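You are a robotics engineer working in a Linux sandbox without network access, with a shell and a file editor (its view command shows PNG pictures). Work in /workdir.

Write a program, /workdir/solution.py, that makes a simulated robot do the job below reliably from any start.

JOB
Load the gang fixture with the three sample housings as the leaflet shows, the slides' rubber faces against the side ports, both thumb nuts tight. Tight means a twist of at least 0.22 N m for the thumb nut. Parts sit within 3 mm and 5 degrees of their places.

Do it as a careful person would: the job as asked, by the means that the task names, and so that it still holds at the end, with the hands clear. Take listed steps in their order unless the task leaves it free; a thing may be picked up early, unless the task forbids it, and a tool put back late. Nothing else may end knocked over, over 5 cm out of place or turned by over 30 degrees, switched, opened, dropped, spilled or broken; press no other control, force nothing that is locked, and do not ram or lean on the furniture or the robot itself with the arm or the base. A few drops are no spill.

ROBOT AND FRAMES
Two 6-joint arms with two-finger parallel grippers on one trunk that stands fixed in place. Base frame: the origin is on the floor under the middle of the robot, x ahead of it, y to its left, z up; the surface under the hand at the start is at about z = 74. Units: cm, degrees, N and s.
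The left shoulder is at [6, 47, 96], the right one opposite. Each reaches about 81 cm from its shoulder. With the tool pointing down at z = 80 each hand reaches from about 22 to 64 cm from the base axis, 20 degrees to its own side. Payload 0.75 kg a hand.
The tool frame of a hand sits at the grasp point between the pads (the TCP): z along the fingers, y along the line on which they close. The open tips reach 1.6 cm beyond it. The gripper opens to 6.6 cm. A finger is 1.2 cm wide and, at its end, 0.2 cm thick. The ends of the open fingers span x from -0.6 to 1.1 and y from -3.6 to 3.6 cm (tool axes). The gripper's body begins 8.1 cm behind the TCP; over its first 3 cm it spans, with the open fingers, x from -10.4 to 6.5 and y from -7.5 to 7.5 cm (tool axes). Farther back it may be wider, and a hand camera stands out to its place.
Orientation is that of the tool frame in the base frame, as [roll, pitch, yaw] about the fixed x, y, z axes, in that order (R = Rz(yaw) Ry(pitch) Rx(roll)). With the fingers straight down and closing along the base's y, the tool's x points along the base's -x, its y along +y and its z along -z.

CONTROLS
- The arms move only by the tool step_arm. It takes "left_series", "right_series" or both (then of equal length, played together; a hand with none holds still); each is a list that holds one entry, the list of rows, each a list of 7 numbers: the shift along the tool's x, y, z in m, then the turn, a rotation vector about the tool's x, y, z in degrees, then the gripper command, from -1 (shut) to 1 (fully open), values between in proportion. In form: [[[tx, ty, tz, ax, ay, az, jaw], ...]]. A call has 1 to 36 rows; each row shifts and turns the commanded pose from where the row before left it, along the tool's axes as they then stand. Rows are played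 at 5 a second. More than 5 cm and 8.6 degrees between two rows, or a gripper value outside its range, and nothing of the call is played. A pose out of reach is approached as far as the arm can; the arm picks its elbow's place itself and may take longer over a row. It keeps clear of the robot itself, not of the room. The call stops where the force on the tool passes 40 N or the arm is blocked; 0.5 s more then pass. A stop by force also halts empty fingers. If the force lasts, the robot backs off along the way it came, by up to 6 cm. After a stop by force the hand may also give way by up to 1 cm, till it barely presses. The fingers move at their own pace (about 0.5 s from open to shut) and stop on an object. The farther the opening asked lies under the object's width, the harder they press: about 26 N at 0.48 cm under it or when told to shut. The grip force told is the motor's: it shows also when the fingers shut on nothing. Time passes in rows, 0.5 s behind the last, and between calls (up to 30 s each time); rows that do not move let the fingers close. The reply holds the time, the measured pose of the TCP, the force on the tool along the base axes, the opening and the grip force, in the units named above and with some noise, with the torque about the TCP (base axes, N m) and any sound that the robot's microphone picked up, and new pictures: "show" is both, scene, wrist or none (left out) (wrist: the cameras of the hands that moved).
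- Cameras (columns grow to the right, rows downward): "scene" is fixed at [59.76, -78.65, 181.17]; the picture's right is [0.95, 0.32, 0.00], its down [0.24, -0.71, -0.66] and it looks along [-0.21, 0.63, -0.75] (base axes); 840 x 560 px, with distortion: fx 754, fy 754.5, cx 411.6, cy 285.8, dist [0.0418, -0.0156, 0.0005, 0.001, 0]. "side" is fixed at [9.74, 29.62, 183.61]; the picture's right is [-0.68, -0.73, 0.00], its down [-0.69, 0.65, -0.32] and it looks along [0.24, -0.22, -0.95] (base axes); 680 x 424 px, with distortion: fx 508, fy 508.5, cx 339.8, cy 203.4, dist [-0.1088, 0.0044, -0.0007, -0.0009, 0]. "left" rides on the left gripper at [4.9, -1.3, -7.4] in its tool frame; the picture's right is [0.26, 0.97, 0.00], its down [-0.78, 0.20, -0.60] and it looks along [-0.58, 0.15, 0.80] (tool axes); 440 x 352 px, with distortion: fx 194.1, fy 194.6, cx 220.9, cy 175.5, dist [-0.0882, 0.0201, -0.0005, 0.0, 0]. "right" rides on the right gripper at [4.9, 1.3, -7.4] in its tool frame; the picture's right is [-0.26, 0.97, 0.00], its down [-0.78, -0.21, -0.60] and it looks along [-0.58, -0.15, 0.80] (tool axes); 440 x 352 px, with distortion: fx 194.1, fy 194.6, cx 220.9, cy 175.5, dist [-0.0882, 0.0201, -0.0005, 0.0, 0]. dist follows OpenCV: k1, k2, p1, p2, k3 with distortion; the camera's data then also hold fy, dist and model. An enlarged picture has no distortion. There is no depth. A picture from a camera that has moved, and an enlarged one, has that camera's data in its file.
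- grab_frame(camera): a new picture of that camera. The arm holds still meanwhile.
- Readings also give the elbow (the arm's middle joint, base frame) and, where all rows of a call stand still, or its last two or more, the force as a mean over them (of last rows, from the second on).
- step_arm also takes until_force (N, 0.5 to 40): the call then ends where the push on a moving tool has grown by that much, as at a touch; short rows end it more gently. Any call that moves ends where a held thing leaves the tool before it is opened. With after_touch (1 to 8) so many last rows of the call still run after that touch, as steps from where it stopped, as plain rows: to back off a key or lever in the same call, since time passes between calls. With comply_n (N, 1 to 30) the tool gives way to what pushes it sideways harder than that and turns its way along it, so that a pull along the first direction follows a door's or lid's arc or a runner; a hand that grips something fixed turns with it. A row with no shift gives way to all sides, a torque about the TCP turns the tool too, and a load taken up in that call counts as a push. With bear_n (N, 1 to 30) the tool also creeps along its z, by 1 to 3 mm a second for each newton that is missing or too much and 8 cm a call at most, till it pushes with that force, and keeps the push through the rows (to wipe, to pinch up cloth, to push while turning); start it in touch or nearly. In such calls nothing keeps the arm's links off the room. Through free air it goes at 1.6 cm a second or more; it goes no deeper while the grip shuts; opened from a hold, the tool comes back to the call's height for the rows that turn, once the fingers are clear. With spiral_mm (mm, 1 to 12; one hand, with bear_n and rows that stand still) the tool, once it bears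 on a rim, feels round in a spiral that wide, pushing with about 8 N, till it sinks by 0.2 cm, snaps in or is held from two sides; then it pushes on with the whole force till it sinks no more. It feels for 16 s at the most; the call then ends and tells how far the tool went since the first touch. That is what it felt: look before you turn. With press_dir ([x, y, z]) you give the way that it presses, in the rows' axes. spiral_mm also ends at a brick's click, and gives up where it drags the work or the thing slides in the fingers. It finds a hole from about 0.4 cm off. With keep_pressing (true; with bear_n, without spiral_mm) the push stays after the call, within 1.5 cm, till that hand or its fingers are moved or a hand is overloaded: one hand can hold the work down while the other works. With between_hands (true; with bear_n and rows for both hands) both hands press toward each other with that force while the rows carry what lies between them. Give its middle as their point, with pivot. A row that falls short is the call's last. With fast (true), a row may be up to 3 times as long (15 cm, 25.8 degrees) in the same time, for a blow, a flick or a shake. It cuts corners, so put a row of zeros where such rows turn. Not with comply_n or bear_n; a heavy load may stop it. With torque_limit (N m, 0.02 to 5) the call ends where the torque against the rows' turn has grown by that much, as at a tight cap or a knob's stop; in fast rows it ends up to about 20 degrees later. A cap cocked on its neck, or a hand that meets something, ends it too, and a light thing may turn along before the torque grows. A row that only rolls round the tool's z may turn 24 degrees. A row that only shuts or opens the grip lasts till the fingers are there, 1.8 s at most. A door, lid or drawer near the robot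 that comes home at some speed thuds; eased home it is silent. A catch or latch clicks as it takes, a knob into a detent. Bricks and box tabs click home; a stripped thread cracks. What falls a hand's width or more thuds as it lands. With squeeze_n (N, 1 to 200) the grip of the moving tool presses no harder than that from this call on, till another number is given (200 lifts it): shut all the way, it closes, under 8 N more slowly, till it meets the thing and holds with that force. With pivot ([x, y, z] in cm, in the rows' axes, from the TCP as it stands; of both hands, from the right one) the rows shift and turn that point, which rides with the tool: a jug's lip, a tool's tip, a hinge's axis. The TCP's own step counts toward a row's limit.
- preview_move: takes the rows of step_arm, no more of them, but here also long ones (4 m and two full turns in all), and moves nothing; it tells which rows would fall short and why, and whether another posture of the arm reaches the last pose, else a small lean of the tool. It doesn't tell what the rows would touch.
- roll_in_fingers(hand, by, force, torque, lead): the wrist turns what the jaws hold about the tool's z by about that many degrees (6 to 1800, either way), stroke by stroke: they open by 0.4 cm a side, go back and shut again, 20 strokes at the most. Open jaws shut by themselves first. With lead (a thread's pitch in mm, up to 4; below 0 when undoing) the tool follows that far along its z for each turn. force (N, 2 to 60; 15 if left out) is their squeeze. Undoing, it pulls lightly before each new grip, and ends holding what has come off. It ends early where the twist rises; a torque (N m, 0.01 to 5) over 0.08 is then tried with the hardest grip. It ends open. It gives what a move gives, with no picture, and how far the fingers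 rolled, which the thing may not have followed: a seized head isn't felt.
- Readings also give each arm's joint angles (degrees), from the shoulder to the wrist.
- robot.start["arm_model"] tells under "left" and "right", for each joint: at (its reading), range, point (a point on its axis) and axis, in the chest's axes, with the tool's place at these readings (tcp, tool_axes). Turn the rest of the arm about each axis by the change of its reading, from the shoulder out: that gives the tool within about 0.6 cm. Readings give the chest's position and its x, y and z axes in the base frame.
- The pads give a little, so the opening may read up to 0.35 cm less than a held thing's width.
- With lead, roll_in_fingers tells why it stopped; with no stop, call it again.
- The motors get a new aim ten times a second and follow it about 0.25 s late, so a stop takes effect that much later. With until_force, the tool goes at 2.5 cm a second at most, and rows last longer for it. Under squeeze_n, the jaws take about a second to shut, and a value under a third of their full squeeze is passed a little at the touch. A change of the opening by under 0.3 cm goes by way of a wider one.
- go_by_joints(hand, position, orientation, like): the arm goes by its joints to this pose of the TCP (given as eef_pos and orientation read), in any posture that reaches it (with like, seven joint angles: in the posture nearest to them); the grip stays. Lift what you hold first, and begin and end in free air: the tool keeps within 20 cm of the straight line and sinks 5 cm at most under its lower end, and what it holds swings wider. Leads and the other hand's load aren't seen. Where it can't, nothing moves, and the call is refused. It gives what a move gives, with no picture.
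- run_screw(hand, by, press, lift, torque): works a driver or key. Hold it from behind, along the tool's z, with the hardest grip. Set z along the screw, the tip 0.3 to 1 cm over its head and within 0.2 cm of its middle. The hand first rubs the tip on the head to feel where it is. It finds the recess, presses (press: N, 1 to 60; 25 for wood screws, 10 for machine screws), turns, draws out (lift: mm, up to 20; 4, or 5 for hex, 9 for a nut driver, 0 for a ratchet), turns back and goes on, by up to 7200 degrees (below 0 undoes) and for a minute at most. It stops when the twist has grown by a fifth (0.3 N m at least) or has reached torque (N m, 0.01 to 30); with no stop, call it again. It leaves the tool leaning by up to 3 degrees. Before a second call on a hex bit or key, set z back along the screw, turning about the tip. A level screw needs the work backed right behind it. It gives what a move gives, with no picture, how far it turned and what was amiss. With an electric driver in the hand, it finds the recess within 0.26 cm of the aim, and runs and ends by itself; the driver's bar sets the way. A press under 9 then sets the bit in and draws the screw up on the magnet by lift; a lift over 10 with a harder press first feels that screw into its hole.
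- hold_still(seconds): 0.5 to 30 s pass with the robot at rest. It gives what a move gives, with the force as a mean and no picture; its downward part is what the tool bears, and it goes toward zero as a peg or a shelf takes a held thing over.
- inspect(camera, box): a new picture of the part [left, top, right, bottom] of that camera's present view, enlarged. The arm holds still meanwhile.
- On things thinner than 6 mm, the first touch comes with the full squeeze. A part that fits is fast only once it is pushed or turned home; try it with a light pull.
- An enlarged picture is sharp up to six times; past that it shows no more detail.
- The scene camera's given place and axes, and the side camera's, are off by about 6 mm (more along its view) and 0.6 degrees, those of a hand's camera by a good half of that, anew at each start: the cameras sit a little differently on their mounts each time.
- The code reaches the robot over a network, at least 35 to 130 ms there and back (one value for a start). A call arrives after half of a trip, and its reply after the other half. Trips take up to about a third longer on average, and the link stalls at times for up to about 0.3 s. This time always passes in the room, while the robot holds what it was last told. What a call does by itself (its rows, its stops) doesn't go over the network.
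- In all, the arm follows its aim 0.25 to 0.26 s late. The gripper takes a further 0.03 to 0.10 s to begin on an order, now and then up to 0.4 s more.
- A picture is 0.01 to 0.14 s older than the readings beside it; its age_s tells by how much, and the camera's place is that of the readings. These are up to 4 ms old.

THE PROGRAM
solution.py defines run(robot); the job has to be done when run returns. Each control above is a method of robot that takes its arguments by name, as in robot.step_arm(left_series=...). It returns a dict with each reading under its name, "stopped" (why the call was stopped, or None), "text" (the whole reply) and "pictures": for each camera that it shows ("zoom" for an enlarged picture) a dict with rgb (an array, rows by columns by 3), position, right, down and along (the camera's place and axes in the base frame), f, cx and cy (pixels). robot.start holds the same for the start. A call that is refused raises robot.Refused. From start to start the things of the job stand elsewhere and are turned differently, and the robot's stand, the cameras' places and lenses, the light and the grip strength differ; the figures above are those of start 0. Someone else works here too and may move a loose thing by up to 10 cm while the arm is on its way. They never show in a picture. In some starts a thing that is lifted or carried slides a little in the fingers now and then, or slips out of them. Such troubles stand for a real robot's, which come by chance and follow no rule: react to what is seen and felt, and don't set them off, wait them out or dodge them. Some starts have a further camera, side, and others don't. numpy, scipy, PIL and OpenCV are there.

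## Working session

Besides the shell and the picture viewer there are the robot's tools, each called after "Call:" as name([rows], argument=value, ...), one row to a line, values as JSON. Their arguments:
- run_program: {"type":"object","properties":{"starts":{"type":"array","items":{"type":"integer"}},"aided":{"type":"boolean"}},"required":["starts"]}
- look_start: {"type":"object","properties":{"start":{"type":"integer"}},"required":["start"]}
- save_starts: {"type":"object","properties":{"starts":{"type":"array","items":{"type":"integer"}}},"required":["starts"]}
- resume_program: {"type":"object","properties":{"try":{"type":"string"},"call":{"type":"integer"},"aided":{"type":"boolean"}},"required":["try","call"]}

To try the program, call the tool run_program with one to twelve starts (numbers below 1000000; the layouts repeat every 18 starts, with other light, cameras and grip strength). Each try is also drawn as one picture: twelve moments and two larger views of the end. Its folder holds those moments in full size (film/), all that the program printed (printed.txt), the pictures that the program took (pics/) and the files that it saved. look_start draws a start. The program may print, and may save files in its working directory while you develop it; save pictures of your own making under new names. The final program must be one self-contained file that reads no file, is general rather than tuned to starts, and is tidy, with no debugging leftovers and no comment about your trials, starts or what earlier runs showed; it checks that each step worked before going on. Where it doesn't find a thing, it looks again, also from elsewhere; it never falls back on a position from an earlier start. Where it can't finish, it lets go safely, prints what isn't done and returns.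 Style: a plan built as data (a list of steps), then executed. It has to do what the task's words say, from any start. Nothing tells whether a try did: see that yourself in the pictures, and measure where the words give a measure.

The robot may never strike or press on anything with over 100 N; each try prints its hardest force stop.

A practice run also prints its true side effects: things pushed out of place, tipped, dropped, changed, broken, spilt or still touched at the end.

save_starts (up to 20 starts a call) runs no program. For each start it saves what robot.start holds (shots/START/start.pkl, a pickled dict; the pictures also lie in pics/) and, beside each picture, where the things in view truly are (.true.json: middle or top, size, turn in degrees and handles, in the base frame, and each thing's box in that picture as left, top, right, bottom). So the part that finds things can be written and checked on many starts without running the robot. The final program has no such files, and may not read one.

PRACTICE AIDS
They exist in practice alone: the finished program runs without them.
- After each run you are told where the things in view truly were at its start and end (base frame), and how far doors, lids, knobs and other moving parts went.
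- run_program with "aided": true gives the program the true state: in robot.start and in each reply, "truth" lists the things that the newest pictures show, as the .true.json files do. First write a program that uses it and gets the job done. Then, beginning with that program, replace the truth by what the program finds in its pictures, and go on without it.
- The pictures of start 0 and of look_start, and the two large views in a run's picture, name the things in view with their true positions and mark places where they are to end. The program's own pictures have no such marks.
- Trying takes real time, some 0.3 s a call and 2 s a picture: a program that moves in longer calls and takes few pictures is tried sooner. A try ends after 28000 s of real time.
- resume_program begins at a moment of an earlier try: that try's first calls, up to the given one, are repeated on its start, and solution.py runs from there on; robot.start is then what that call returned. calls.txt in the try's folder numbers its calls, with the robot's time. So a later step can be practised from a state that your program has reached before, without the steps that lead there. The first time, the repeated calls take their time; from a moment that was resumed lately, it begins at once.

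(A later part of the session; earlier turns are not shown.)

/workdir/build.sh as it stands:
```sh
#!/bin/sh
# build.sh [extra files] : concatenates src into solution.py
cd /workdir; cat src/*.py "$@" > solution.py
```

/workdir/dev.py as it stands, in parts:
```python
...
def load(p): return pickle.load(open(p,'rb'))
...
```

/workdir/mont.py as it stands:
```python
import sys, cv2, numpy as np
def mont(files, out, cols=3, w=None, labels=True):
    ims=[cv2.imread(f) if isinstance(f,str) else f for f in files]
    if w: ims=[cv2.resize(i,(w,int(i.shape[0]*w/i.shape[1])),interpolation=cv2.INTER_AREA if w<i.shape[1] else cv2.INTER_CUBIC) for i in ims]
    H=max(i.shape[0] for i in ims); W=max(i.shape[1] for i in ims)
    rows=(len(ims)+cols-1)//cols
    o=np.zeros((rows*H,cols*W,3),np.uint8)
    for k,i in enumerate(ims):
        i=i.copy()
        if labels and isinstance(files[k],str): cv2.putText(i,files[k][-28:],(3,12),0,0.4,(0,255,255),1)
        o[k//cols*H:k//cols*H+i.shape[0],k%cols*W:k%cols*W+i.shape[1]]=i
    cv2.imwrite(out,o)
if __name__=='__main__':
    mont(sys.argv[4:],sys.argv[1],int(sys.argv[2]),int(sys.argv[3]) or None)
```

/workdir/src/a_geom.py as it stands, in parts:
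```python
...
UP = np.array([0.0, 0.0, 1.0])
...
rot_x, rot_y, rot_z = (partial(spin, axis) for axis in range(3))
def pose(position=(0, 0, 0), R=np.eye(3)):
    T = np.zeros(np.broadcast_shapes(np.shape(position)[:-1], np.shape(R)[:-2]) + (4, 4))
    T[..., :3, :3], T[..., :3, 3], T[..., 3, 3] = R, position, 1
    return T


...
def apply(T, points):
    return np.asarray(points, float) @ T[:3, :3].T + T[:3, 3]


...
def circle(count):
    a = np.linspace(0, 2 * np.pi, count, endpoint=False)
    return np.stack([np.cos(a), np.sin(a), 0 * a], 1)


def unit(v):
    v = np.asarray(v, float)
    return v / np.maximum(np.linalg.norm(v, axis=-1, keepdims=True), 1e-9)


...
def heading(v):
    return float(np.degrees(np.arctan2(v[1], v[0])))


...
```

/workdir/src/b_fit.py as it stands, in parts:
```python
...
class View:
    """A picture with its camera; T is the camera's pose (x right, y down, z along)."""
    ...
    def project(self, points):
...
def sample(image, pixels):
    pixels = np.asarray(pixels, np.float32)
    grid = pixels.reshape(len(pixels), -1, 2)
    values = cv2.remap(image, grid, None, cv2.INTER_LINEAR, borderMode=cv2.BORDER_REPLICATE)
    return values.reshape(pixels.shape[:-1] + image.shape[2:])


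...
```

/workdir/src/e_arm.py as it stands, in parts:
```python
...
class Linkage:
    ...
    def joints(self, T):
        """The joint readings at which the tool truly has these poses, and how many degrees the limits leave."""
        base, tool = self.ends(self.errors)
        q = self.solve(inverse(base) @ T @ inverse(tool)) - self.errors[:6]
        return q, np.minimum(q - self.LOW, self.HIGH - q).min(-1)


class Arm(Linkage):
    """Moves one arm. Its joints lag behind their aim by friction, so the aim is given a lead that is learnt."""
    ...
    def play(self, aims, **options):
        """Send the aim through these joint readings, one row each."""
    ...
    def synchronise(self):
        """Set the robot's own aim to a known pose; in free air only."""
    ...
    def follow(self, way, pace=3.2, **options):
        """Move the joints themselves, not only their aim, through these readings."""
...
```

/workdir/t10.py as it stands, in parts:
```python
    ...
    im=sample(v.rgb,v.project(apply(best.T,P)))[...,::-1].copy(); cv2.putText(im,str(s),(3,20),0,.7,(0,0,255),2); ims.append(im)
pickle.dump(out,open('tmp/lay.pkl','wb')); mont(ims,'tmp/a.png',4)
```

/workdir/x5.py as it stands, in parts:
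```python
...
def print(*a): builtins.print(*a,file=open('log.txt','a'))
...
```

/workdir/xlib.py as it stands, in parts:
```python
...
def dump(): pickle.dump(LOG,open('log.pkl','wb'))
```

```bash
cd /workdir && cut -d'l' -f1 runs/008_start2/log.txt | head -0; sed 's/ lead.*//; s/  */ /g' runs/008_start2/log.txt | head -125; grep lead runs/008_start2/log.txt | sed 's/.*lead//' | awk 'NR%12==0'
```

```text
go0 6.6 e [-1.99 -1.29 -9.6 ] miss [-0.01 -1.04 -0.55 0.11 0.24 -0.25] dq [-23.6 0.23 26.38 -0.03 -27.98 -48.95]
go1 7.4 e [-4.1 -1.99 -5.79] miss [ 0.09 -0.47 -0.55 -0.19 -0.44 0.45] dq [-0.01 -1.04 -0.55 0.11 0.24 -0.25]
go2 8.2 e [-1.98 -1.3 -0.92] miss [ 0.05 0.02 -0.21 -0.01 -0.36 0.45] dq [ 0.09 -0.47 -0.55 -0.19 -0.44 0.45]
go3 9.0 e [ 0.01 -0.4 -0.61] miss [ 0.06 -0. -0.12 -0. 0.14 0.05] dq [ 0.05 0.02 -0.21 -0.01 -0.36 0.45]
go4 9.8 e [ 0.31 -0.2 -0.4 ] miss [ 0.05 0.04 -0.14 -0.01 0.26 -0.05] dq [ 0.06 -0. -0.12 -0. 0.14 0.05]
creep [ 0.04 -0.03 -0.1 0.02 0.01 0. ]
down3 15.1 e [ 0.12 0.21 -1.22] miss [-0.02 -0.27 0.12 0.01 -0.09 -0.05] dq [ 0.01 2.2 3.24 -0.02 -5.16 -0.05]
down1 15.9 e [-0.89 -0.29 0.09] miss [-0.02 0.02 -0.01 0.01 -0.26 -0.05] dq [-0.02 0.55 1.09 0.01 -1.87 -0.05]
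down0.5 16.7 e [0.02 0.12 0.18] miss [-0.02 -0.01 0.05 0.01 -0.07 -0.05] dq [-0.02 0.45 0.45 0.01 -1.15 -0.05]
down0.5 17.5 e [-0.19 0.01 -0.31] miss [-0.02 0. -0.07 0.01 0.07 -0.05] dq [-0.02 0.43 0.5 0.01 -0.96 -0.05]
down2 18.9 e [ 0.7 0.7 -0.61] miss [-0.04 -0.2 0.17 -0. 0.05 -0.05] dq [-0.02 1.91 1.56 0.01 -3.46 -0.05]
nudge0 19.7 e [1.79 1.44 2.28] miss [-0.11 0.2 0.21 0.08 0.19 -0.08] dq [-0.07 0.34 -0.06 -0. -0.26 -0.08]
nudge1 20.5 e [-0.7 -0.73 0.07] miss [-0.04 0.11 -0.15 0.21 -0.05 -0.28] dq [-0.11 0.2 0.21 0.08 0.19 -0.08]
nudge2 21.3 e [ 0.77 -0.35 -0.49] miss [ 0.05 -0.19 0.18 0.1 -0.09 -0.08] dq [-0.04 0.11 -0.15 0.21 -0.05 -0.28]
nudge3 22.1 e [-0.04 0.94 -1.7 ] miss [-0.17 -0.16 -0.15 0.09 0.44 -0.18] dq [ 0.05 -0.19 0.18 0.1 -0.09 -0.08]
nudge0 22.8 e [-0.23 -0.76 0.66] miss [ 0.1 0.09 0.01 -0.02 -0.21 0.12] dq [-0.17 0.27 -0.56 0.09 0.42 -0.18]
nudge1 23.6 e [-0.44 -0.77 -0.32] miss [ 0.08 -0.05 0. -0.03 -0.2 -0.38] dq [ 0.1 0.09 0.01 -0.02 -0.21 0.12]
nudge2 24.4 e [-1.04 -0.27 -0.22] miss [-0.02 -0.04 0.01 -0.03 -0.3 0.12] dq [ 0.08 -0.05 0. -0.03 -0.2 -0.38]
nudge3 25.2 e [0.48 0.25 0.07] miss [ 0.01 -0.03 0.06 -0.02 0.06 0.12] dq [-0.02 -0.04 0.01 -0.03 -0.3 0.12]
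nudge0 26.0 e [ 0.7 -0.19 0.58] miss [ 0.03 0.13 -0.06 0.09 0.22 -0.46] dq [ 0.03 0.13 -0.32 -0.02 0.28 0.14]
nudge1 26.8 e [ 0.39 -0.06 -0.92] miss [ 0.02 -0.16 0.03 0.03 0.1 -0.46] dq [ 0.03 0.13 -0.06 0.09 0.22 -0.46]
nudge2 27.6 e [-0.12 -0.07 -0.5 ] miss [-0. -0.1 0.04 0.01 -0.07 0.44] dq [ 0.02 -0.16 0.03 0.03 0.1 -0.46]
nudge3 28.4 e [-0.39 -0.16 0.36] miss [-0.01 0.1 -0.08 0.01 -0.03 0.24] dq [-0. -0.1 0.04 0.01 -0.07 0.44]
go0 31.4 e [-2.36 0.13 -5.11] miss [-0.09 -0.01 -0.81 -0.2 0.34 0.18] dq [ 14.03 28.24 -56.78 0.01 -1.45 19.58]
go1 32.1 e [ 0.05 0.53 -1.01] miss [-0.05 -0.11 -0.01 0.09 0.14 -0.22] dq [-0.09 -0.01 -0.81 -0.2 0.34 0.18]
go2 32.9 e [ 0.33 0.42 -0.6 ] miss [-0.03 -0.13 0.11 0.09 0.06 -0.22] dq [-0.05 -0.11 -0.01 0.09 0.14 -0.22]
go3 33.7 e [-1.16 -0.76 -4.4 ] miss [ 0.01 -0.13 -0.43 -0.1 0.03 -0.12] dq [-0.03 -0.13 0.11 0.09 0.06 -0.22]
go4 34.5 e [-0.55 -0.95 -2.01] miss [ 0.01 -0.11 -0.04 0.1 -0.29 0.08] dq [ 0.01 -0.13 -0.43 -0.1 0.03 -0.12]
creep [-0.01 -0.07 -0.54 -0.1 0.15 -0.1 ]
down3 39.9 e [-1.67 -0.38 -1.21] miss [ 0. 0.17 -0.46 -0.3 0.04 0.08] dq [ 0.01 0.85 4.63 0.2 -5.47 0.18]
down1 40.7 e [-1.28 0.12 2.2 ] miss [-0.01 0.27 -0.03 -0.3 -0.33 0.08] dq [ 0. 0.6 0.68 -0.3 -1.53 0.08]
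down0.5 41.4 e [ 0.55 0.53 -0.52] miss [-0.05 -0.13 0.09 0.19 0.18 0.08] dq [-0.01 0.51 0.49 -0.3 -1.09 0.08]
down0.5 42.4 e [-0.28 -1.47 -2.71] miss [ 0.06 -0.28 0.2 0.11 -0.56 0.08] dq [-0.05 0.13 0.59 0.19 -0.58 0.08]
down2 43.8 e [0.54 2.34 1.08] miss [-0.17 -0.22 0.52 0.21 -0. -0.32] dq [ 0.06 0.88 1.95 0.11 -3.47 0.08]
nudge0 44.6 e [0.84 1.1 0.32] miss [ 0.01 -0.25 0.51 -0.16 -0.16 0.02] dq [-0.36 -0.23 0.6 0.34 -0.07 -0.58]
nudge1 45.5 e [ 0.32 -0. -1.58] miss [ 0.05 -0.26 0.23 -0.16 -0.13 0.02] dq [ 0.01 -0.25 0.51 -0.16 -0.16 0.02]
nudge2 46.3 e [-0.07 -0.7 -3.48] miss [ 0.03 -0.28 -0.07 0.04 0.06 -0.08] dq [ 0.05 -0.26 0.23 -0.16 -0.13 0.02]
nudge3 47.2 e [2.23 1.4 3.61] miss [ 0.05 -0.2 0.97 -0.06 -0.43 0.12] dq [ 0.03 -0.28 -0.07 0.04 0.06 -0.08]
nudge0 48.0 e [-0.8 -0.91 -1.17] miss [-0.05 0.3 -0.85 0.32 0.7 -0.26] dq [ 0.21 -0.19 0.94 -0.17 -0.41 0.34]
nudge1 48.8 e [-0.9 -0.71 -1.66] miss [-0.05 -0.06 -0.09 0.22 -0.22 -0.26] dq [-0.05 0.3 -0.85 0.32 0.7 -0.26]
nudge2 49.6 e [ 0.08 -0.12 -0.96] miss [-0.04 -0.23 0.35 0.22 -0.39 -0.26] dq [-0.05 -0.06 -0.09 0.22 -0.22 -0.26]
nudge3 50.3 e [0.01 1.2 0.03] miss [-0.06 -0.21 0.41 -0.09 -0.23 -0.16] dq [-0.04 -0.23 0.35 0.22 -0.39 -0.26]
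nudge0 51.1 e [ 0.79 -0.23 1.25] miss [ 0.11 0.05 0.1 -0.21 -0.02 0.72] dq [-0.15 -0.53 1.11 -0.03 -0.61 -0.28]
nudge1 51.9 e [-0.51 -2.23 -1.45] miss [ 0.08 0.05 -0.21 0.18 -0.32 0.12] dq [ 0.11 0.05 0.1 -0.21 -0.02 0.72]
nudge2 52.7 e [-0.03 -1.26 -2.34] miss [ 0.07 -0.11 -0.17 0.08 0.03 0.12] dq [ 0.08 0.05 -0.21 0.18 -0.32 0.12]
nudge3 53.5 e [0.57 0.05 0.65] miss [ 0.1 -0.06 0.25 -0.32 -0.17 0.12] dq [ 0.07 -0.11 -0.17 0.08 0.03 0.12]
go0 56.1 e [2.13 3.72 6.49] miss [-0.25 0.55 0.34 0.2 0.53 -0.27] dq [ 2.57 -43.35 58.6 -0.4 -5.23 0.03]
go1 57.1 e [-3.48 -0.39 -0.31] miss [-0.17 0.34 -0.43 -0.41 -0.15 0.03] dq [-0.25 0.55 0.34 0.2 0.53 -0.27]
go2 57.9 e [-2.77 -1.68 -1.91] miss [-0.06 0.13 -0.46 -0.11 -0.16 -0.17] dq [-0.17 0.34 -0.43 -0.41 -0.15 0.03]
go3 58.6 e [-0.69 -2.08 -0.91] miss [ 0.28 0.04 -0.14 -0.39 -0.35 0.33] dq [-0.06 0.13 -0.46 -0.11 -0.16 -0.17]
go4 59.4 e [ 0.81 -0.27 0.3 ] miss [ 0.01 -0.1 0.22 0.32 -0.26 -0.37] dq [ 0.28 0.04 -0.14 -0.39 -0.35 0.33]
creep [ 0.06 0.04 -0.11 -0.08 -0.18 0.1 ]
down3 64.8 e [1.21 0.62 1.39] miss [ 0.08 0.15 -0.03 -0.09 0.4 0.03] dq [-0.05 3.1 2.95 0.4 -5.93 -0.47]
down1 65.8 e [1.02 0.51 0.47] miss [ 0.05 -0.16 0.38 -0. -0.34 -0.07] dq [ 0.08 1.35 0.72 -0.09 -1.55 0.03]
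down0.5 66.6 e [1.11 0.7 0.69] miss [ 0.04 -0.11 0.32 -0. -0.2 -0.07] dq [ 0.05 0.46 0.73 -0. -1.31 -0.07]
down0.5 67.4 e [ 0.23 -0.18 -0.13] miss [ 0.04 -0.03 0.01 -0. -0. -0.07] dq [ 0.04 0.53 0.66 -0. -1.17 -0.07]
down2 68.8 e [ 0.63 0.52 -0.51] miss [ 0.03 -0.19 0.16 -0.11 0.03 0.03] dq [ 0.04 2.66 1.19 -0. -3.87 -0.07]
nudge0 69.7 e [2.65 0.33 3.49] miss [ 0.2 0.31 0.3 0.11 -0.15 -0.03] dq [ 0.43 -0.27 -0.25 -0.41 0.52 0.67]
nudge1 70.4 e [ 0.07 0.34 -0.33] miss [ 0.08 0.06 -0.32 -0.49 0.73 0.37] dq [ 0.2 0.31 0.3 0.11 -0.15 -0.03]
nudge2 71.2 e [-1.63 0.44 -0.45] miss [-0.12 0.02 -0.1 -0.39 -0.08 0.37] dq [ 0.08 0.06 -0.32 -0.49 0.73 0.37]
nudge3 72.0 e [-0.12 0.15 -0.06] miss [-0.03 0.01 -0.05 0. 0.1 -0.03] dq [-0.12 0.02 -0.1 -0.39 -0.08 0.37]
nudge0 72.8 e [0.89 1.52 2.92] miss [-0.15 0.24 0.33 0.37 -0.32 -0.44] dq [ 0.14 -0.9 1.41 -0.13 -0.45 0.26]
nudge1 73.6 e [-0.09 -1.19 0.1 ] miss [ 0.2 0.17 -0.26 -0.35 0.17 0.46] dq [-0.15 0.24 0.33 0.37 -0.32 -0.44]
nudge2 74.4 e [-0.3 0.9 0.52] miss [-0.21 0.01 0.12 0.35 -0.13 -0.54] dq [ 0.2 0.17 -0.26 -0.35 0.17 0.46]
nudge3 75.2 e [-2.2 -0.38 -0.98] miss [-0.27 0.03 -0.21 0.36 -0.15 -0.54] dq [-0.21 0.01 0.12 0.35 -0.13 -0.54]
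nudge0 76.1 e [ 0.14 -0. 2.97] miss [-0.09 0.45 0.07 0.45 -0.37 -0.29] dq [-0.11 -0.08 -0.16 0.24 -0.08 -0.29]
nudge1 76.8 e [0.84 0.29 0.49] miss [-0.09 0.01 0.05 0.64 0.13 -0.89] dq [-0.09 0.45 0.07 0.45 -0.37 -0.29]
nudge2 77.6 e [-0.47 1.68 0.28] miss [-0.1 -0.05 0.11 -0.56 0.05 0.61] dq [-0.09 0.01 0.05 0.64 0.13 -0.89]
nudge3 78.4 e [ 0.05 -0.22 0.28] miss [ 0.16 0.03 0.06 -0.57 -0.17 0.71] dq [-0.1 -0.05 0.11 -0.56 0.05 0.61]
go0 81.4 e [ 0.24 -4.29 -3.8 ] miss [ 0.49 -0.13 -0.5 -0.1 0.5 0.37] dq [-30.53 22.39 -52.8 -0.01 40.32 -51.23]
go1 82.2 e [ 0.15 -3.49 -2.52] miss [ 0.37 -0.17 -0.18 -0.01 0.09 0.17] dq [ 0.49 -0.13 -0.5 -0.1 0.5 0.37]
go2 83.0 e [-0.5 0.29 -0.6 ] miss [-0.04 -0.15 0.17 -0.01 -0.33 -0.23] dq [ 0.37 -0.17 -0.18 -0.01 0.09 0.17]
go3 83.9 e [-1.89 -0.29 -4.71] miss [-0.06 -0.09 -0.72 0.12 0.45 -0.03] dq [-0.04 -0.15 0.17 -0.01 -0.33 -0.23]
go4 84.7 e [0.01 0.21 0.49] miss [-0.06 -0.1 0.28 0.12 -0.34 -0.03] dq [-0.06 -0.09 -0.72 0.12 0.45 -0.03]
creep [ 0.04 -0.07 -0.24 -0.09 0.14 0. ]
down3 90.0 e [1.02 0.7 1.39] miss [-0.11 -0.1 0.44 0.2 -0.28 -0.03] dq [-0.1 1.68 3.52 0.2 -5.19 -0.03]
down1 91.0 e [-0.15 0.81 1.18] miss [-0.12 0.1 0.06 0.1 -0.12 -0.03] dq [-0.11 0.57 1.29 0.2 -1.79 -0.03]
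down0.5 91.8 e [0.71 1.41 0.29] miss [-0.07 0.01 0. -0.19 0.29 -0.03] dq [-0.12 0.45 0.45 0.1 -0.87 -0.03]
down0.5 92.6 e [0.12 0.51 0.69] miss [-0.08 -0.01 0.16 0.11 -0.17 -0.13] dq [-0.07 0.37 0.38 -0.19 -0.45 -0.03]
down2 94.2 e [ 0.12 -0. -0.82] miss [-0.03 -0.14 0.1 0.09 -0.04 -0.13] dq [-0.08 1.55 1.48 0.11 -3.06 -0.13]
nudge0 95.0 e [-0.13 -1.24 -3.81] miss [ 0.16 -0.41 -0.02 -0.1 0.14 0.14] dq [-0.05 -0.91 0.64 0.1 0.18 -0.16]
nudge1 95.8 e [-1.34 -0.54 -2.6 ] miss [ 0.06 -0.22 -0.1 -0.1 -0.14 0.14] dq [ 0.16 -0.41 -0.02 -0.1 0.14 0.14]
nudge2 96.6 e [0.44 0.97 0.69] miss [-0.1 0.04 0.06 0.02 0.08 0.04] dq [ 0.06 -0.22 -0.1 -0.1 -0.14 0.14]
nudge3 97.3 e [-0.05 -1.03 -0. ] miss [ 0.1 -0.01 0.03 0.02 -0.13 0.04] dq [-0.1 0.04 0.06 0.02 0.08 0.04]
nudge0 98.1 e [ 0.04 -0.28 0.33] miss [ 0.04 0.04 -0.01 -0.03 -0.01 -0.03] dq [ 0.22 0.36 -0.43 -0.01 -0.04 0.17]
nudge1 98.9 e [-0.35 -0.16 -0.76] miss [ 0.01 -0.1 0.05 -0.01 -0.13 0.07] dq [ 0.04 0.04 -0.01 -0.03 -0.01 -0.03]
nudge2 99.7 e [-0.32 -0.37 -1.48] miss [ 0.04 -0.02 -0.27 -0.03 0.33 0.07] dq [ 0.01 -0.1 0.05 -0.01 -0.13 0.07]
nudge3 100.5 e [0.87 0.14 1.12] miss [-0.02 0.08 0.04 0.08 0.14 -0.03] dq [ 0.04 -0.02 -0.27 -0.03 0.33 0.07]
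nudge0 101.3 e [-0.32 -0.5 0.59] miss [ 0.09 0.2 -0.25 -0.15 0.17 0.3 ] dq [ 0.11 -0.52 1.09 0.06 -0.3 0.1 ]
nudge1 102.1 e [-0.53 0.9 -0.1 ] miss [-0.12 0.1 -0.21 0.05 0.2 0. ] dq [ 0.09 0.2 -0.25 -0.15 0.17 0.3 ]
nudge2 102.9 e [-0.43 0.71 0.2 ] miss [-0.07 -0.01 0.08 -0.04 -0.2 0. ] dq [-0.12 0.1 -0.21 0.05 0.2 0. ]
nudge3 103.7 e [-0.14 0. 0.3 ] miss [ 0.01 -0.01 0.1 -0.04 -0.19 0. ] dq [-0.07 -0.01 0.08 -0.04 -0.2 0. ]
go0 107.5 e [-4.89 0.91 -2.31] miss [-0.43 0.21 -0.56 0.3 -0.26 -0.29] dq [ 36.57 9.91 -28.52 0. -11.5 58.71]
go1 108.2 e [ 0.22 0.02 -2.3 ] miss [ 0.05 -0.16 -0.12 -0.2 0.21 0.31] dq [-0.43 0.21 -0.56 0.3 -0.26 -0.29]
go2 109.0 e [0.53 1.23 1.59] miss [ 0.05 -0.23 0.67 -0.4 -0.3 0.31] dq [ 0.05 -0.16 -0.12 -0.2 0.21 0.31]
go3 109.8 e [ 0.52 -1.47 -2.91] miss [ 0.09 -0.02 -0.42 0.11 0.21 0.21] dq [ 0.05 -0.23 0.67 -0.4 -0.3 0.31]
go4 110.6 e [-0.47 0.03 -1.2 ] miss [ 0.03 0.06 -0.34 -0.31 0.29 0.21] dq [ 0.09 -0.02 -0.42 0.11 0.21 0.21]
creep [-0.03 -0.01 -0.15 0.09 -0.04 0. ]
down3 116.0 e [-0.29 -0.18 0.29] miss [-0.01 -0.09 0.36 0.01 -0.58 0.11] dq [ 0.06 1.2 3.47 -0.4 -4.46 0.21]
down1 117.0 e [-0.28 -0.26 -0.02] miss [ 0.01 -0.11 0.35 -0.09 -0.59 0.11] dq [-0.01 0.42 1.34 0.01 -2.07 0.11]
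down0.5 117.7 e [ 0.73 -0.96 -0.61] miss [-0.01 0.13 -0.43 0.6 0.47 -0.69] dq [ 0.01 0.17 0.8 -0.09 -1.32 0.11]
down0.5 118.5 e [-0.27 -0.76 -2.32] miss [ 0. -0.08 -0.21 0.11 0.05 0.01] dq [-0.01 0.42 -0.01 0.6 -0.25 -0.69]
down2 119.9 e [0.63 0.34 0.98] miss [-0.01 -0.16 0.55 0.2 -0.51 -0.39] dq [ 0. 1.23 1.25 0.11 -2.71 0.01]
nudge0 120.7 e [ 1.6 -0.31 -0.83] miss [ 0.1 -0.29 0.42 0.09 -0.2 -0.22] dq [ 0.09 -0.27 1.14 0.09 -0.99 -0.22]
nudge1 121.5 e [-0.18 -0.79 -3.34] miss [ 0.08 -0.26 -0. -0.31 -0.12 0.18] dq [ 0.1 -0.29 0.42 0.09 -0.2 -0.22]
nudge2 122.3 e [0.27 0.76 0.19] miss [ 0.08 -0.03 -0.03 -0.61 0.35 0.08] dq [ 0.08 -0.26 -0. -0.31 -0.12 0.18]
nudge3 123.1 e [-0.03 0.04 2.28] miss [ 0.03 0.21 0.01 -0.22 -0.13 -0.02] dq [ 0.08 -0.03 -0.03 -0.61 0.35 0.08]
nudge0 123.9 e [0.58 0.57 2.61] miss [-0.03 0.19 -0.04 0.25 0.26 0.03] dq [ 0.06 0.21 0. -0.25 -0.11 0.03]
nudge1 124.7 e [0.3 0.8 0.61] miss [-0.02 -0.11 0.29 -0.05 -0.09 0.03] dq [-0.03 0.19 -0.04 0.25 0.26 0.03]
nudge2 125.4 e [-1.2 -0.61 -3.1 ] miss [-0.04 -0.09 -0.28 -0.05 0.03 -0.17] dq [-0.02 -0.11 0.29 -0.05 -0.09 0.03]
nudge3 126.2 e [0.08 0.88 1.91] miss [-0. 0.08 0.12 -0.25 0.04 0.03] dq [-0.04 -0.09 -0.28 -0.05 0.03 -0.17]
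nudge0 127.0 e [0.21 0.4 1.02] miss [ 0.01 0.03 0.08 -0.13 0.02 -0.2 ] dq [ 0.16 0.01 -0.11 -0.43 0.34 0.3 ]
nudge1 127.8 e [-0.91 -1.32 -3.68] miss [-0.05 -0.02 -0.55 0.37 0.26 -0.4 ] dq [ 0.01 0.03 0.08 -0.13 0.02 -0.2 ]
nudge2 128.6 e [-0.58 -0.78 -2.78] miss [-0.04 0.04 -0.64 0.27 0.6 -0.3 ] dq [-0.05 -0.02 -0.55 0.37 0.26 -0.4 ]
nudge3 129.4 e [ 0.29 -0.82 -0.47] miss [ 0.05 0.02 -0.08 0.07 -0.05 0. ] dq [-0.04 0.04 -0.64 0.27 0.6 -0.3 ]
go0 133.0 e [ 2.22 -0.99 -2.21] miss [ 0.14 -0.67 0.86 0.01 -0.03 0.37] dq [-34.08 6.73 -28.84 0.4 49.99 -5.73]
go1 133.8 e [ 1.12 0.71 -1. ] miss [-0.04 0. -0.25 0.01 0.58 0.17] dq [ 0.14 -0.67 0.86 0.01 -0.03 0.37]
go2 134.8 e [1.42 1.01 9.09] miss [-0.06 0.23 1.17 0.01 -0.52 -0.13] dq [-0.04 0. -0.25 0.01 0.58 0.17]
go3 135.6 e [2.99 0.9 4.8 ] miss [-0.04 0.03 0.7 0.11 0.33 -0.13] dq [-0.06 0.23 1.17 0.01 -0.52 -0.13]
go4 136.3 e [-0.49 0.91 -0.91] miss [-0.06 -0.33 0.5 -0.09 -0.41 -0.13] dq [-0.04 0.03 0.7 0.11 0.33 -0.13]
creep [-0.08 0.06 -0.06 0.11 0.02 0. ]
down3 141.5 e [-0.99 -0. 1.39] miss [-0.02 -0.41 1.14 -0.01 -1.27 0.07] dq [ 0.02 -1.16 7.8 -0.2 -6.89 -0.13]
down1 142.5 e [-0.44 0.11 -0.82] miss [ 0.01 -0.12 0.1 -0.1 -0.17 0.07] dq [-0.02 -0.32 2.86 -0.01 -3.09 0.07]
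down0.5 143.3 e [ -2.66 -0.69 -10.62] miss [-0. 0.07 -2.1 -0.01 1.49 0.07] dq [ 0.01 -0.02 0.87 -0.1 -1.04 0.07]
down0.5 144.2 e [-1.16 -0.69 -0.91] miss [ 0. 0.28 -0.69 0.09 0.25 0.07] dq [-0. 0.2 -1.38 -0.01 0.65 0.07]
 [-0.36 -1.37 -0.97 -0.21 -0.21 -0.12] [ 0.36 -0.39  0.1   0.07 -0.02  0.59]
 [-0.3  -1.53 -1.43 -0.15  0.04 -0.01] [ 0.23 -0.52 -0.06  0.21  0.11  0.24]
 [-0.27 -2.48 -0.78 -0.24 -0.48 -0.17] [ 0.17 -0.65  0.33  0.1   0.15  0.3 ]
 [-0.26 -2.2  -0.97 -0.1  -0.41  0.1 ] [ 0.13 -0.37 -0.13  0.12 -0.1   0.37]
 [-0.09 -1.81 -0.7   0.19 -0.26  0.45] [ 0.25 -0.5   0.29 -0.53 -0.26  0.01]
 [-0.18 -1.83 -0.74  0.03 -0.41 -0.09] [ 0.34 -0.65  0.1   0.31 -0.37  0.09]
 [-0.21 -2.26 -0.67  0.05 -0.16 -0.08] [ 0.33 -0.73  0.14  0.24 -0.28  0.19]
 [-0.22 -2.3  -1.01  0.3  -0.55  0.14] [ 0.13 -0.68 -0.06 -0.11 -0.28  0.58]
 [-0.23 -2.57 -0.66  0.06 -0.65 -0.14] [ 0.32 -0.8   0.03 -0.08 -0.42  0.5 ]
 [-0.23 -2.94 -0.23  0.05 -0.86 -0.23] [ 0.29 -1.25  0.7   0.16 -0.52  0.53]
```

```bash
cd /workdir && python -c "import matplotlib; print(matplotlib.__version__)"; cat > t12.py <<'E'
from dev import *
L=load('runs/008_start2/servo.pkl')
cols=[(0,0,255),(0,160,0),(255,0,0),(0,160,255),(200,0,200),(0,0,0)]
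ims=[]
for j in range(6):
    im=np.full((500,600,3),255,np.uint8); g=-1
    for k in range(-12,9): cv2.line(im,(360+k*30,0),(360+k*30,500),(150,)*3 if k%4==0 else (230,)*3)
    for k in range(-8,9): cv2.line(im,(0,250+k*30),(600,250+k*30),(150,)*3 if k%4==0 else (230,)*3)
    for tag,q0,q,aim,q1,t in L:
        if tag=='go0': g+=1
        x=aim[j]-q1[j]; y=np.sign(q1[j]-q0[j])*min(abs(q1[j]-q0[j]),1.9)
        cv2.circle(im,(int(360+x*120),int(250-y*120)),4 if tag=='go0' else 3,cols[g],1 if tag=='go0' else -1)
    cv2.putText(im,f'j{j} x=aim-q_after, y=moved',(5,20),0,.6,(0,0,0)); ims.append(im)
mont(ims,'tmp/a.png',3)
E
python t12.py; tail -8 runs/008_start2/log.txt
```

```text
[ 39.08  11.83 110.7  -99.83  75.01  87.1 ] 39.303220972689815
[ 39.08  11.83 110.7  -99.83  75.01 132.1 ] 37.90368210030377
[ 39.08  11.83 110.7  -99.83  75.01 177.1 ] -7.096317899696231
[ 39.08  11.83 110.7  -99.83  75.01 177.1 ] -7.096317899696231
[ 39.08  11.83 110.7  -99.83  75.01  -2.9 ] 39.303220972689815
[ 39.08  11.83 110.7  -99.83  75.01  42.1 ] 39.303220972689815
[  39.08   11.83  110.7   -99.83   75.01 -122.9 ] 39.303220972689815
doneTraceback (most recent call last):
  File "<string>", line 1, in <module>
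    import matplotlib; print(matplotlib.__version__)
    ^^^^^^^^^^^^^^^^^
ModuleNotFoundError: No module named 'matplotlib'
```

View /workdir/tmp/a.png

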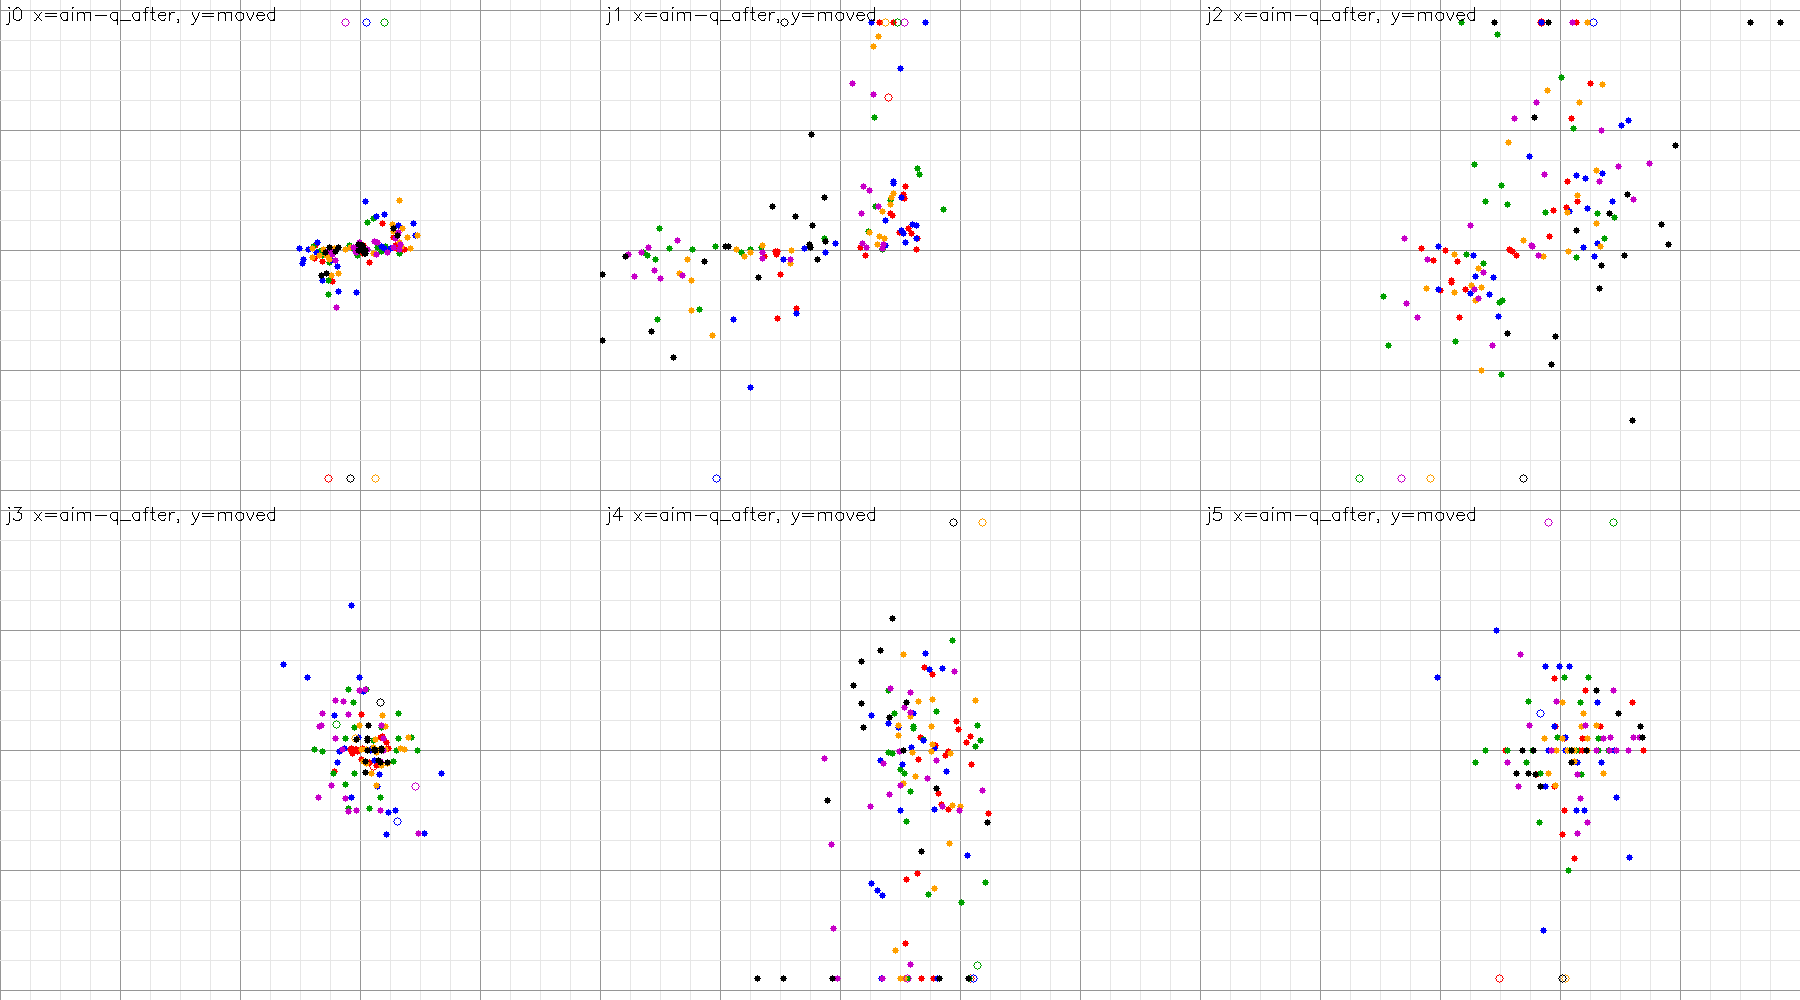

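```bash
cd /workdir && cat > x6.py <<'E'
import pickle
def tool(az,tilt,roll=0): return rot_z(az)@rot_y(180-tilt)@rot_z(roll)
def run(robot):
    L=[]; rng=np.random.default_rng(1)
    l,a=Arm(robot,'left'),Arm(robot,'right')
    l.synchronise(); a.synchronise()
    l.follow([l.joints(pose([26,36,108],tool(0,0)))[0]])
    for p,tilt in (((40,-30,95),0),((55,2,95),30)):
        az=heading(np.array(p)-a.shoulder); q=a.joints(pose(p,tool(az,tilt,20)))[0]
        a.follow([q]); c=a.aim.copy()
        def P(tag,aims): a.play(list(aims)); L.append((tag,a.aim,a.q,a.reply['t']))
        st=np.array([.07,.15,.12,.1,.1,.1]); x=c.copy()
        for k in range(44): x=x+st*(1 if k<14 or k>=36 else -1); P('stair',[x])
        B=np.array([1.,2.5,1.8,1.2,1.2,1.5])
        for name,prof in (('ramp',[-.6,-1,-.75,-.5,-.25,0]),('ease',[-.6,-1,-.6,-.3,-.12,-.04,0]),('quick',[-1,-.4,0]),('degauss',[1,-.8,.6,-.45,.3,-.2,.1,0])):
            for k in range(7):
                x=c+rng.normal(size=6)*.15; P(name,[x+B*s for s in prof])
            P(name+'hold',[x]); P(name+'hold',[x])
    pickle.dump(L,open('servo.pkl','wb'))
E
./build.sh x6.py
cat > t13.py <<'E'
from dev import *
P=load('runs/008_start2/grip.pkl'); ims=[]; k=22
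for roll,op,T,pic in P:
    v=View(pic); w=T[:3,:3].T@unit(v.eye-apply(T,[0,0,-8])); w[2]=0; w=unit(w); h=np.cross(w,UP)
    a,z=np.meshgrid(np.arange(-13,13,1/k),np.arange(-24,4,1/k))
    im=sample(v.rgb,v.project(apply(T,a[...,None]*h+z[...,None]*UP)))
    im=(255*(im/255.)**.5).astype(np.uint8)[...,::-1].copy()
    for i in range(-12,13,2): cv2.line(im,((i+13)*k,0),((i+13)*k,8),(0,0,255)); cv2.putText(im,str(i),((i+13)*k-8,22),0,.4,(0,0,255))
    for i in range(-22,4,2): cv2.putText(im,str(i),(0,(i+24)*k+4),0,.4,(0,0,255)); [cv2.circle(im,((j+13)*k,(i+24)*k),1,(0,255,0)) for j in range(-12,13,2)]
    cv2.putText(im,f'right={h.round(1)} from {w.round(1)}',(30,50),0,.6,(0,0,255),2); ims.append(im)
mont(ims,'tmp/a.png',3)
E
python t13.py
```

```text
(no output)
```

Call:
run_program(starts=[2], aided=true)

```text
start 2: the program crashed; ended at 81 s after 76 calls; force stops 0; side effects: none; picture: runs/009_start2/film.png
truly, at the start (base frame, cm): sample housing middle [56.6, 33.7, 79.2], turned 176.0 degrees; blanking slide middle [39.1, -15.3, 79.9], turned -89.0 degrees; sealing sleeve middle [63.8, -14.6, 74.9], turned 129.0 degrees; test nipple middle [67.4, -25.5, 75.8], turned -118.0 degrees; sample housing middle [55.8, 41.4, 79.2], turned 177.0 degrees; blanking slide middle [43.9, -15.2, 79.9], turned -89.0 degrees; sealing sleeve middle [27.1, -14.6, 74.9], turned 22.0 degrees; test nipple middle [64.6, -3.2, 75.8], turned 43.0 degrees; sample housing middle [42.3, 54.6, 79.2], turned 174.0 degrees; blanking slide middle [48.7, -15.1, 79.9], turned -89.0 degrees; sealing sleeve middle [32.6, -22.6, 74.9], turned 138.0 degrees; test nipple middle [38.2, -30.9, 75.8], turned -173.0 degrees; clamp bar middle [33.0, 0.9, 74.6], turned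 -91.0 degrees; thumb nut middle [34.3, 31.1, 74.9], turned -37.0 degrees; thumb nut middle [33.6, 39.3, 74.9], turned 30.0 degrees; slide holder middle [44.0, -15.2, 75.5], turned -89.0 degrees
truly, at the end (base frame, cm): sample housing middle [56.6, 33.7, 79.2], turned 176.0 degrees; blanking slide middle [39.1, -15.3, 79.9], turned -89.0 degrees; sealing sleeve middle [63.8, -14.6, 74.9], turned 129.0 degrees; test nipple middle [67.4, -25.5, 75.8], turned -118.0 degrees; sample housing middle [55.8, 41.4, 79.2], turned 177.0 degrees; blanking slide middle [43.9, -15.2, 79.9], turned -89.0 degrees; sealing sleeve middle [27.1, -14.6, 74.9], turned 22.0 degrees; test nipple middle [64.6, -3.2, 75.8], turned 43.0 degrees; sample housing middle [42.3, 54.6, 79.2], turned 174.0 degrees; blanking slide middle [48.7, -15.1, 79.9], turned -89.0 degrees; sealing sleeve middle [32.6, -22.6, 74.9], turned 138.0 degrees; test nipple middle [38.2, -30.9, 75.8], turned -173.0 degrees; clamp bar middle [33.0, 0.9, 74.6], turned -91.0 degrees; thumb nut middle [34.3, 31.1, 74.9], turned -37.0 degrees; thumb nut middle [33.6, 39.3, 74.9], turned 30.0 degrees; nipple holder middle [49.0, -22.0, 75.0], turned -90.0 degrees
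Traceback (most recent call last):
  File "solution.py", line 647, in run
    x=c+rng.normal(size=6)*.15; P(name,[x+B*s for s in prof])
                                ~^^^^^^^^^^^^^^^^^^^^^^^^^^^^
  File "solution.py", line 641, in P
    def P(tag,aims): a.play(list(aims)); L.append((tag,a.aim,a.q,a.reply['t']))
                     ~~~~~~^^^^^^^^^^^^
  File "solution.py", line 589, in play
    self.take(self.robot.step_arm(**{self.side + "_series": [rows]}, **options))
              ~~~~~~~~~~~~~~~~~~~^^^^^^^^^^^^^^^^^^^^^^^^^^^^^^^^^^^^^^^^^^^^^^
Refused: row 2 steps farther than a row can; nothing moved
```

View /workdir/tmp/a.png

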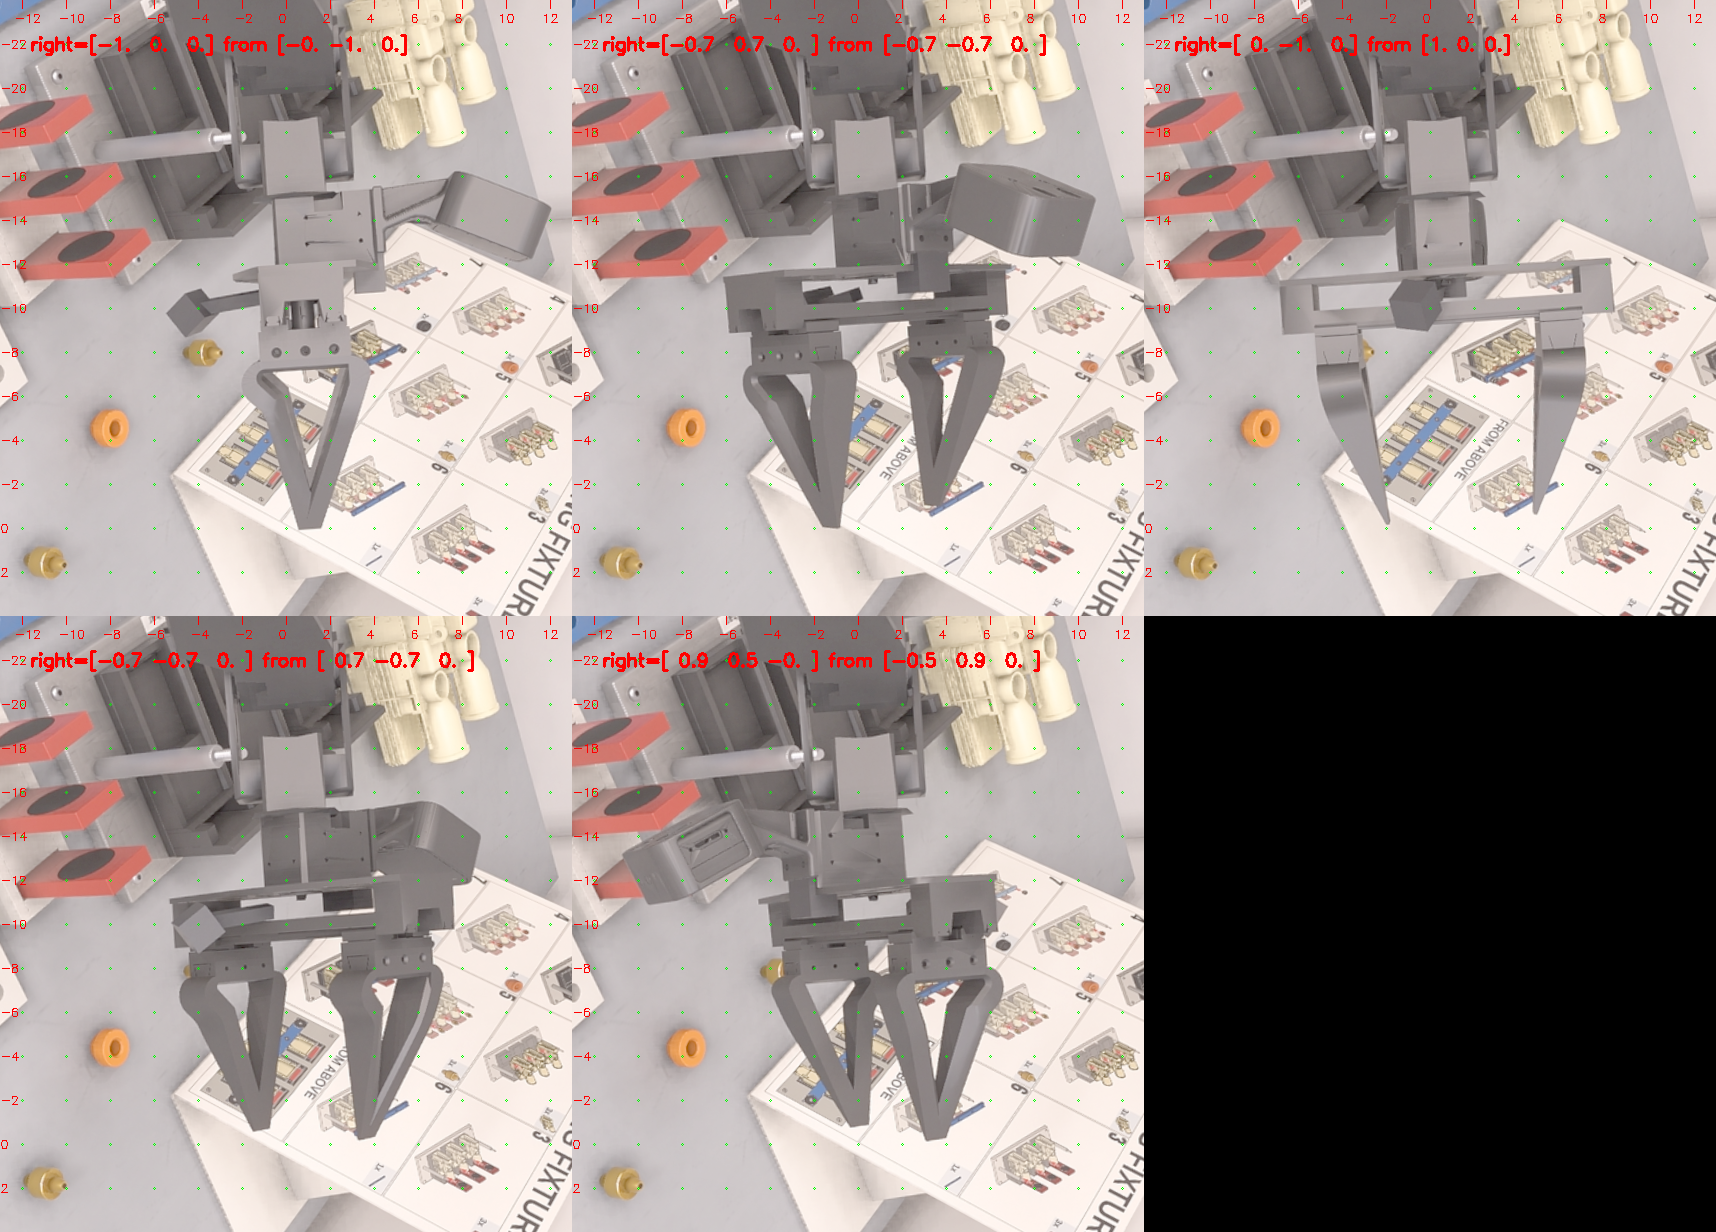

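```bash
cd /workdir
sed -i "s/\[1,-.8,.6,-.45,.3,-.2,.1,0\]/[.55,-.5,.42,-.34,.26,-.18,.1,0]/" x6.py && ./build.sh x6.py
```

```text
(no output)
```

Call:
run_program(starts=[2], aided=true)

```text
start 2: the program ran to its end; ended at 192 s after 165 calls; force stops 0; side effects: none; picture: runs/010_start2/film.png
truly, at the start (base frame, cm): sample housing middle [56.6, 33.7, 79.2], turned 176.0 degrees; blanking slide middle [39.1, -15.3, 79.9], turned -89.0 degrees; sealing sleeve middle [63.8, -14.6, 74.9], turned 129.0 degrees; test nipple middle [67.4, -25.5, 75.8], turned -118.0 degrees; sample housing middle [55.8, 41.4, 79.2], turned 177.0 degrees; blanking slide middle [43.9, -15.2, 79.9], turned -89.0 degrees; sealing sleeve middle [27.1, -14.6, 74.9], turned 22.0 degrees; test nipple middle [64.6, -3.2, 75.8], turned 43.0 degrees; sample housing middle [42.3, 54.6, 79.2], turned 174.0 degrees; blanking slide middle [48.7, -15.1, 79.9], turned -89.0 degrees; sealing sleeve middle [32.6, -22.6, 74.9], turned 138.0 degrees; test nipple middle [38.2, -30.9, 75.8], turned -173.0 degrees; clamp bar middle [33.0, 0.9, 74.6], turned -91.0 degrees; thumb nut middle [34.3, 31.1, 74.9], turned -37.0 degrees; thumb nut middle [33.6, 39.3, 74.9], turned 30.0 degrees; slide holder middle [44.0, -15.2, 75.5], turned -89.0 degrees
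truly, at the end (base frame, cm): sample housing middle [56.6, 33.7, 79.2], turned 176.0 degrees; blanking slide middle [39.1, -15.3, 79.9], turned -89.0 degrees; sealing sleeve middle [63.8, -14.6, 74.9], turned 129.0 degrees; test nipple middle [67.4, -25.5, 75.8], turned -118.0 degrees; sample housing middle [55.8, 41.4, 79.2], turned 177.0 degrees; blanking slide middle [43.9, -15.2, 79.9], turned -89.0 degrees; sealing sleeve middle [27.1, -14.6, 74.9], turned 22.0 degrees; test nipple middle [64.6, -3.2, 75.8], turned 43.0 degrees; sample housing middle [42.3, 54.6, 79.2], turned 174.0 degrees; blanking slide middle [48.7, -15.1, 79.9], turned -89.0 degrees; sealing sleeve middle [32.6, -22.6, 74.9], turned 138.0 degrees; test nipple middle [38.2, -30.9, 75.8], turned -173.0 degrees; clamp bar middle [33.0, 0.9, 74.6], turned -91.0 degrees; thumb nut middle [34.3, 31.1, 74.9], turned -37.0 degrees; thumb nut middle [33.6, 39.3, 74.9], turned 30.0 degrees; slide holder middle [44.0, -15.2, 75.5], turned -89.0 degrees
```

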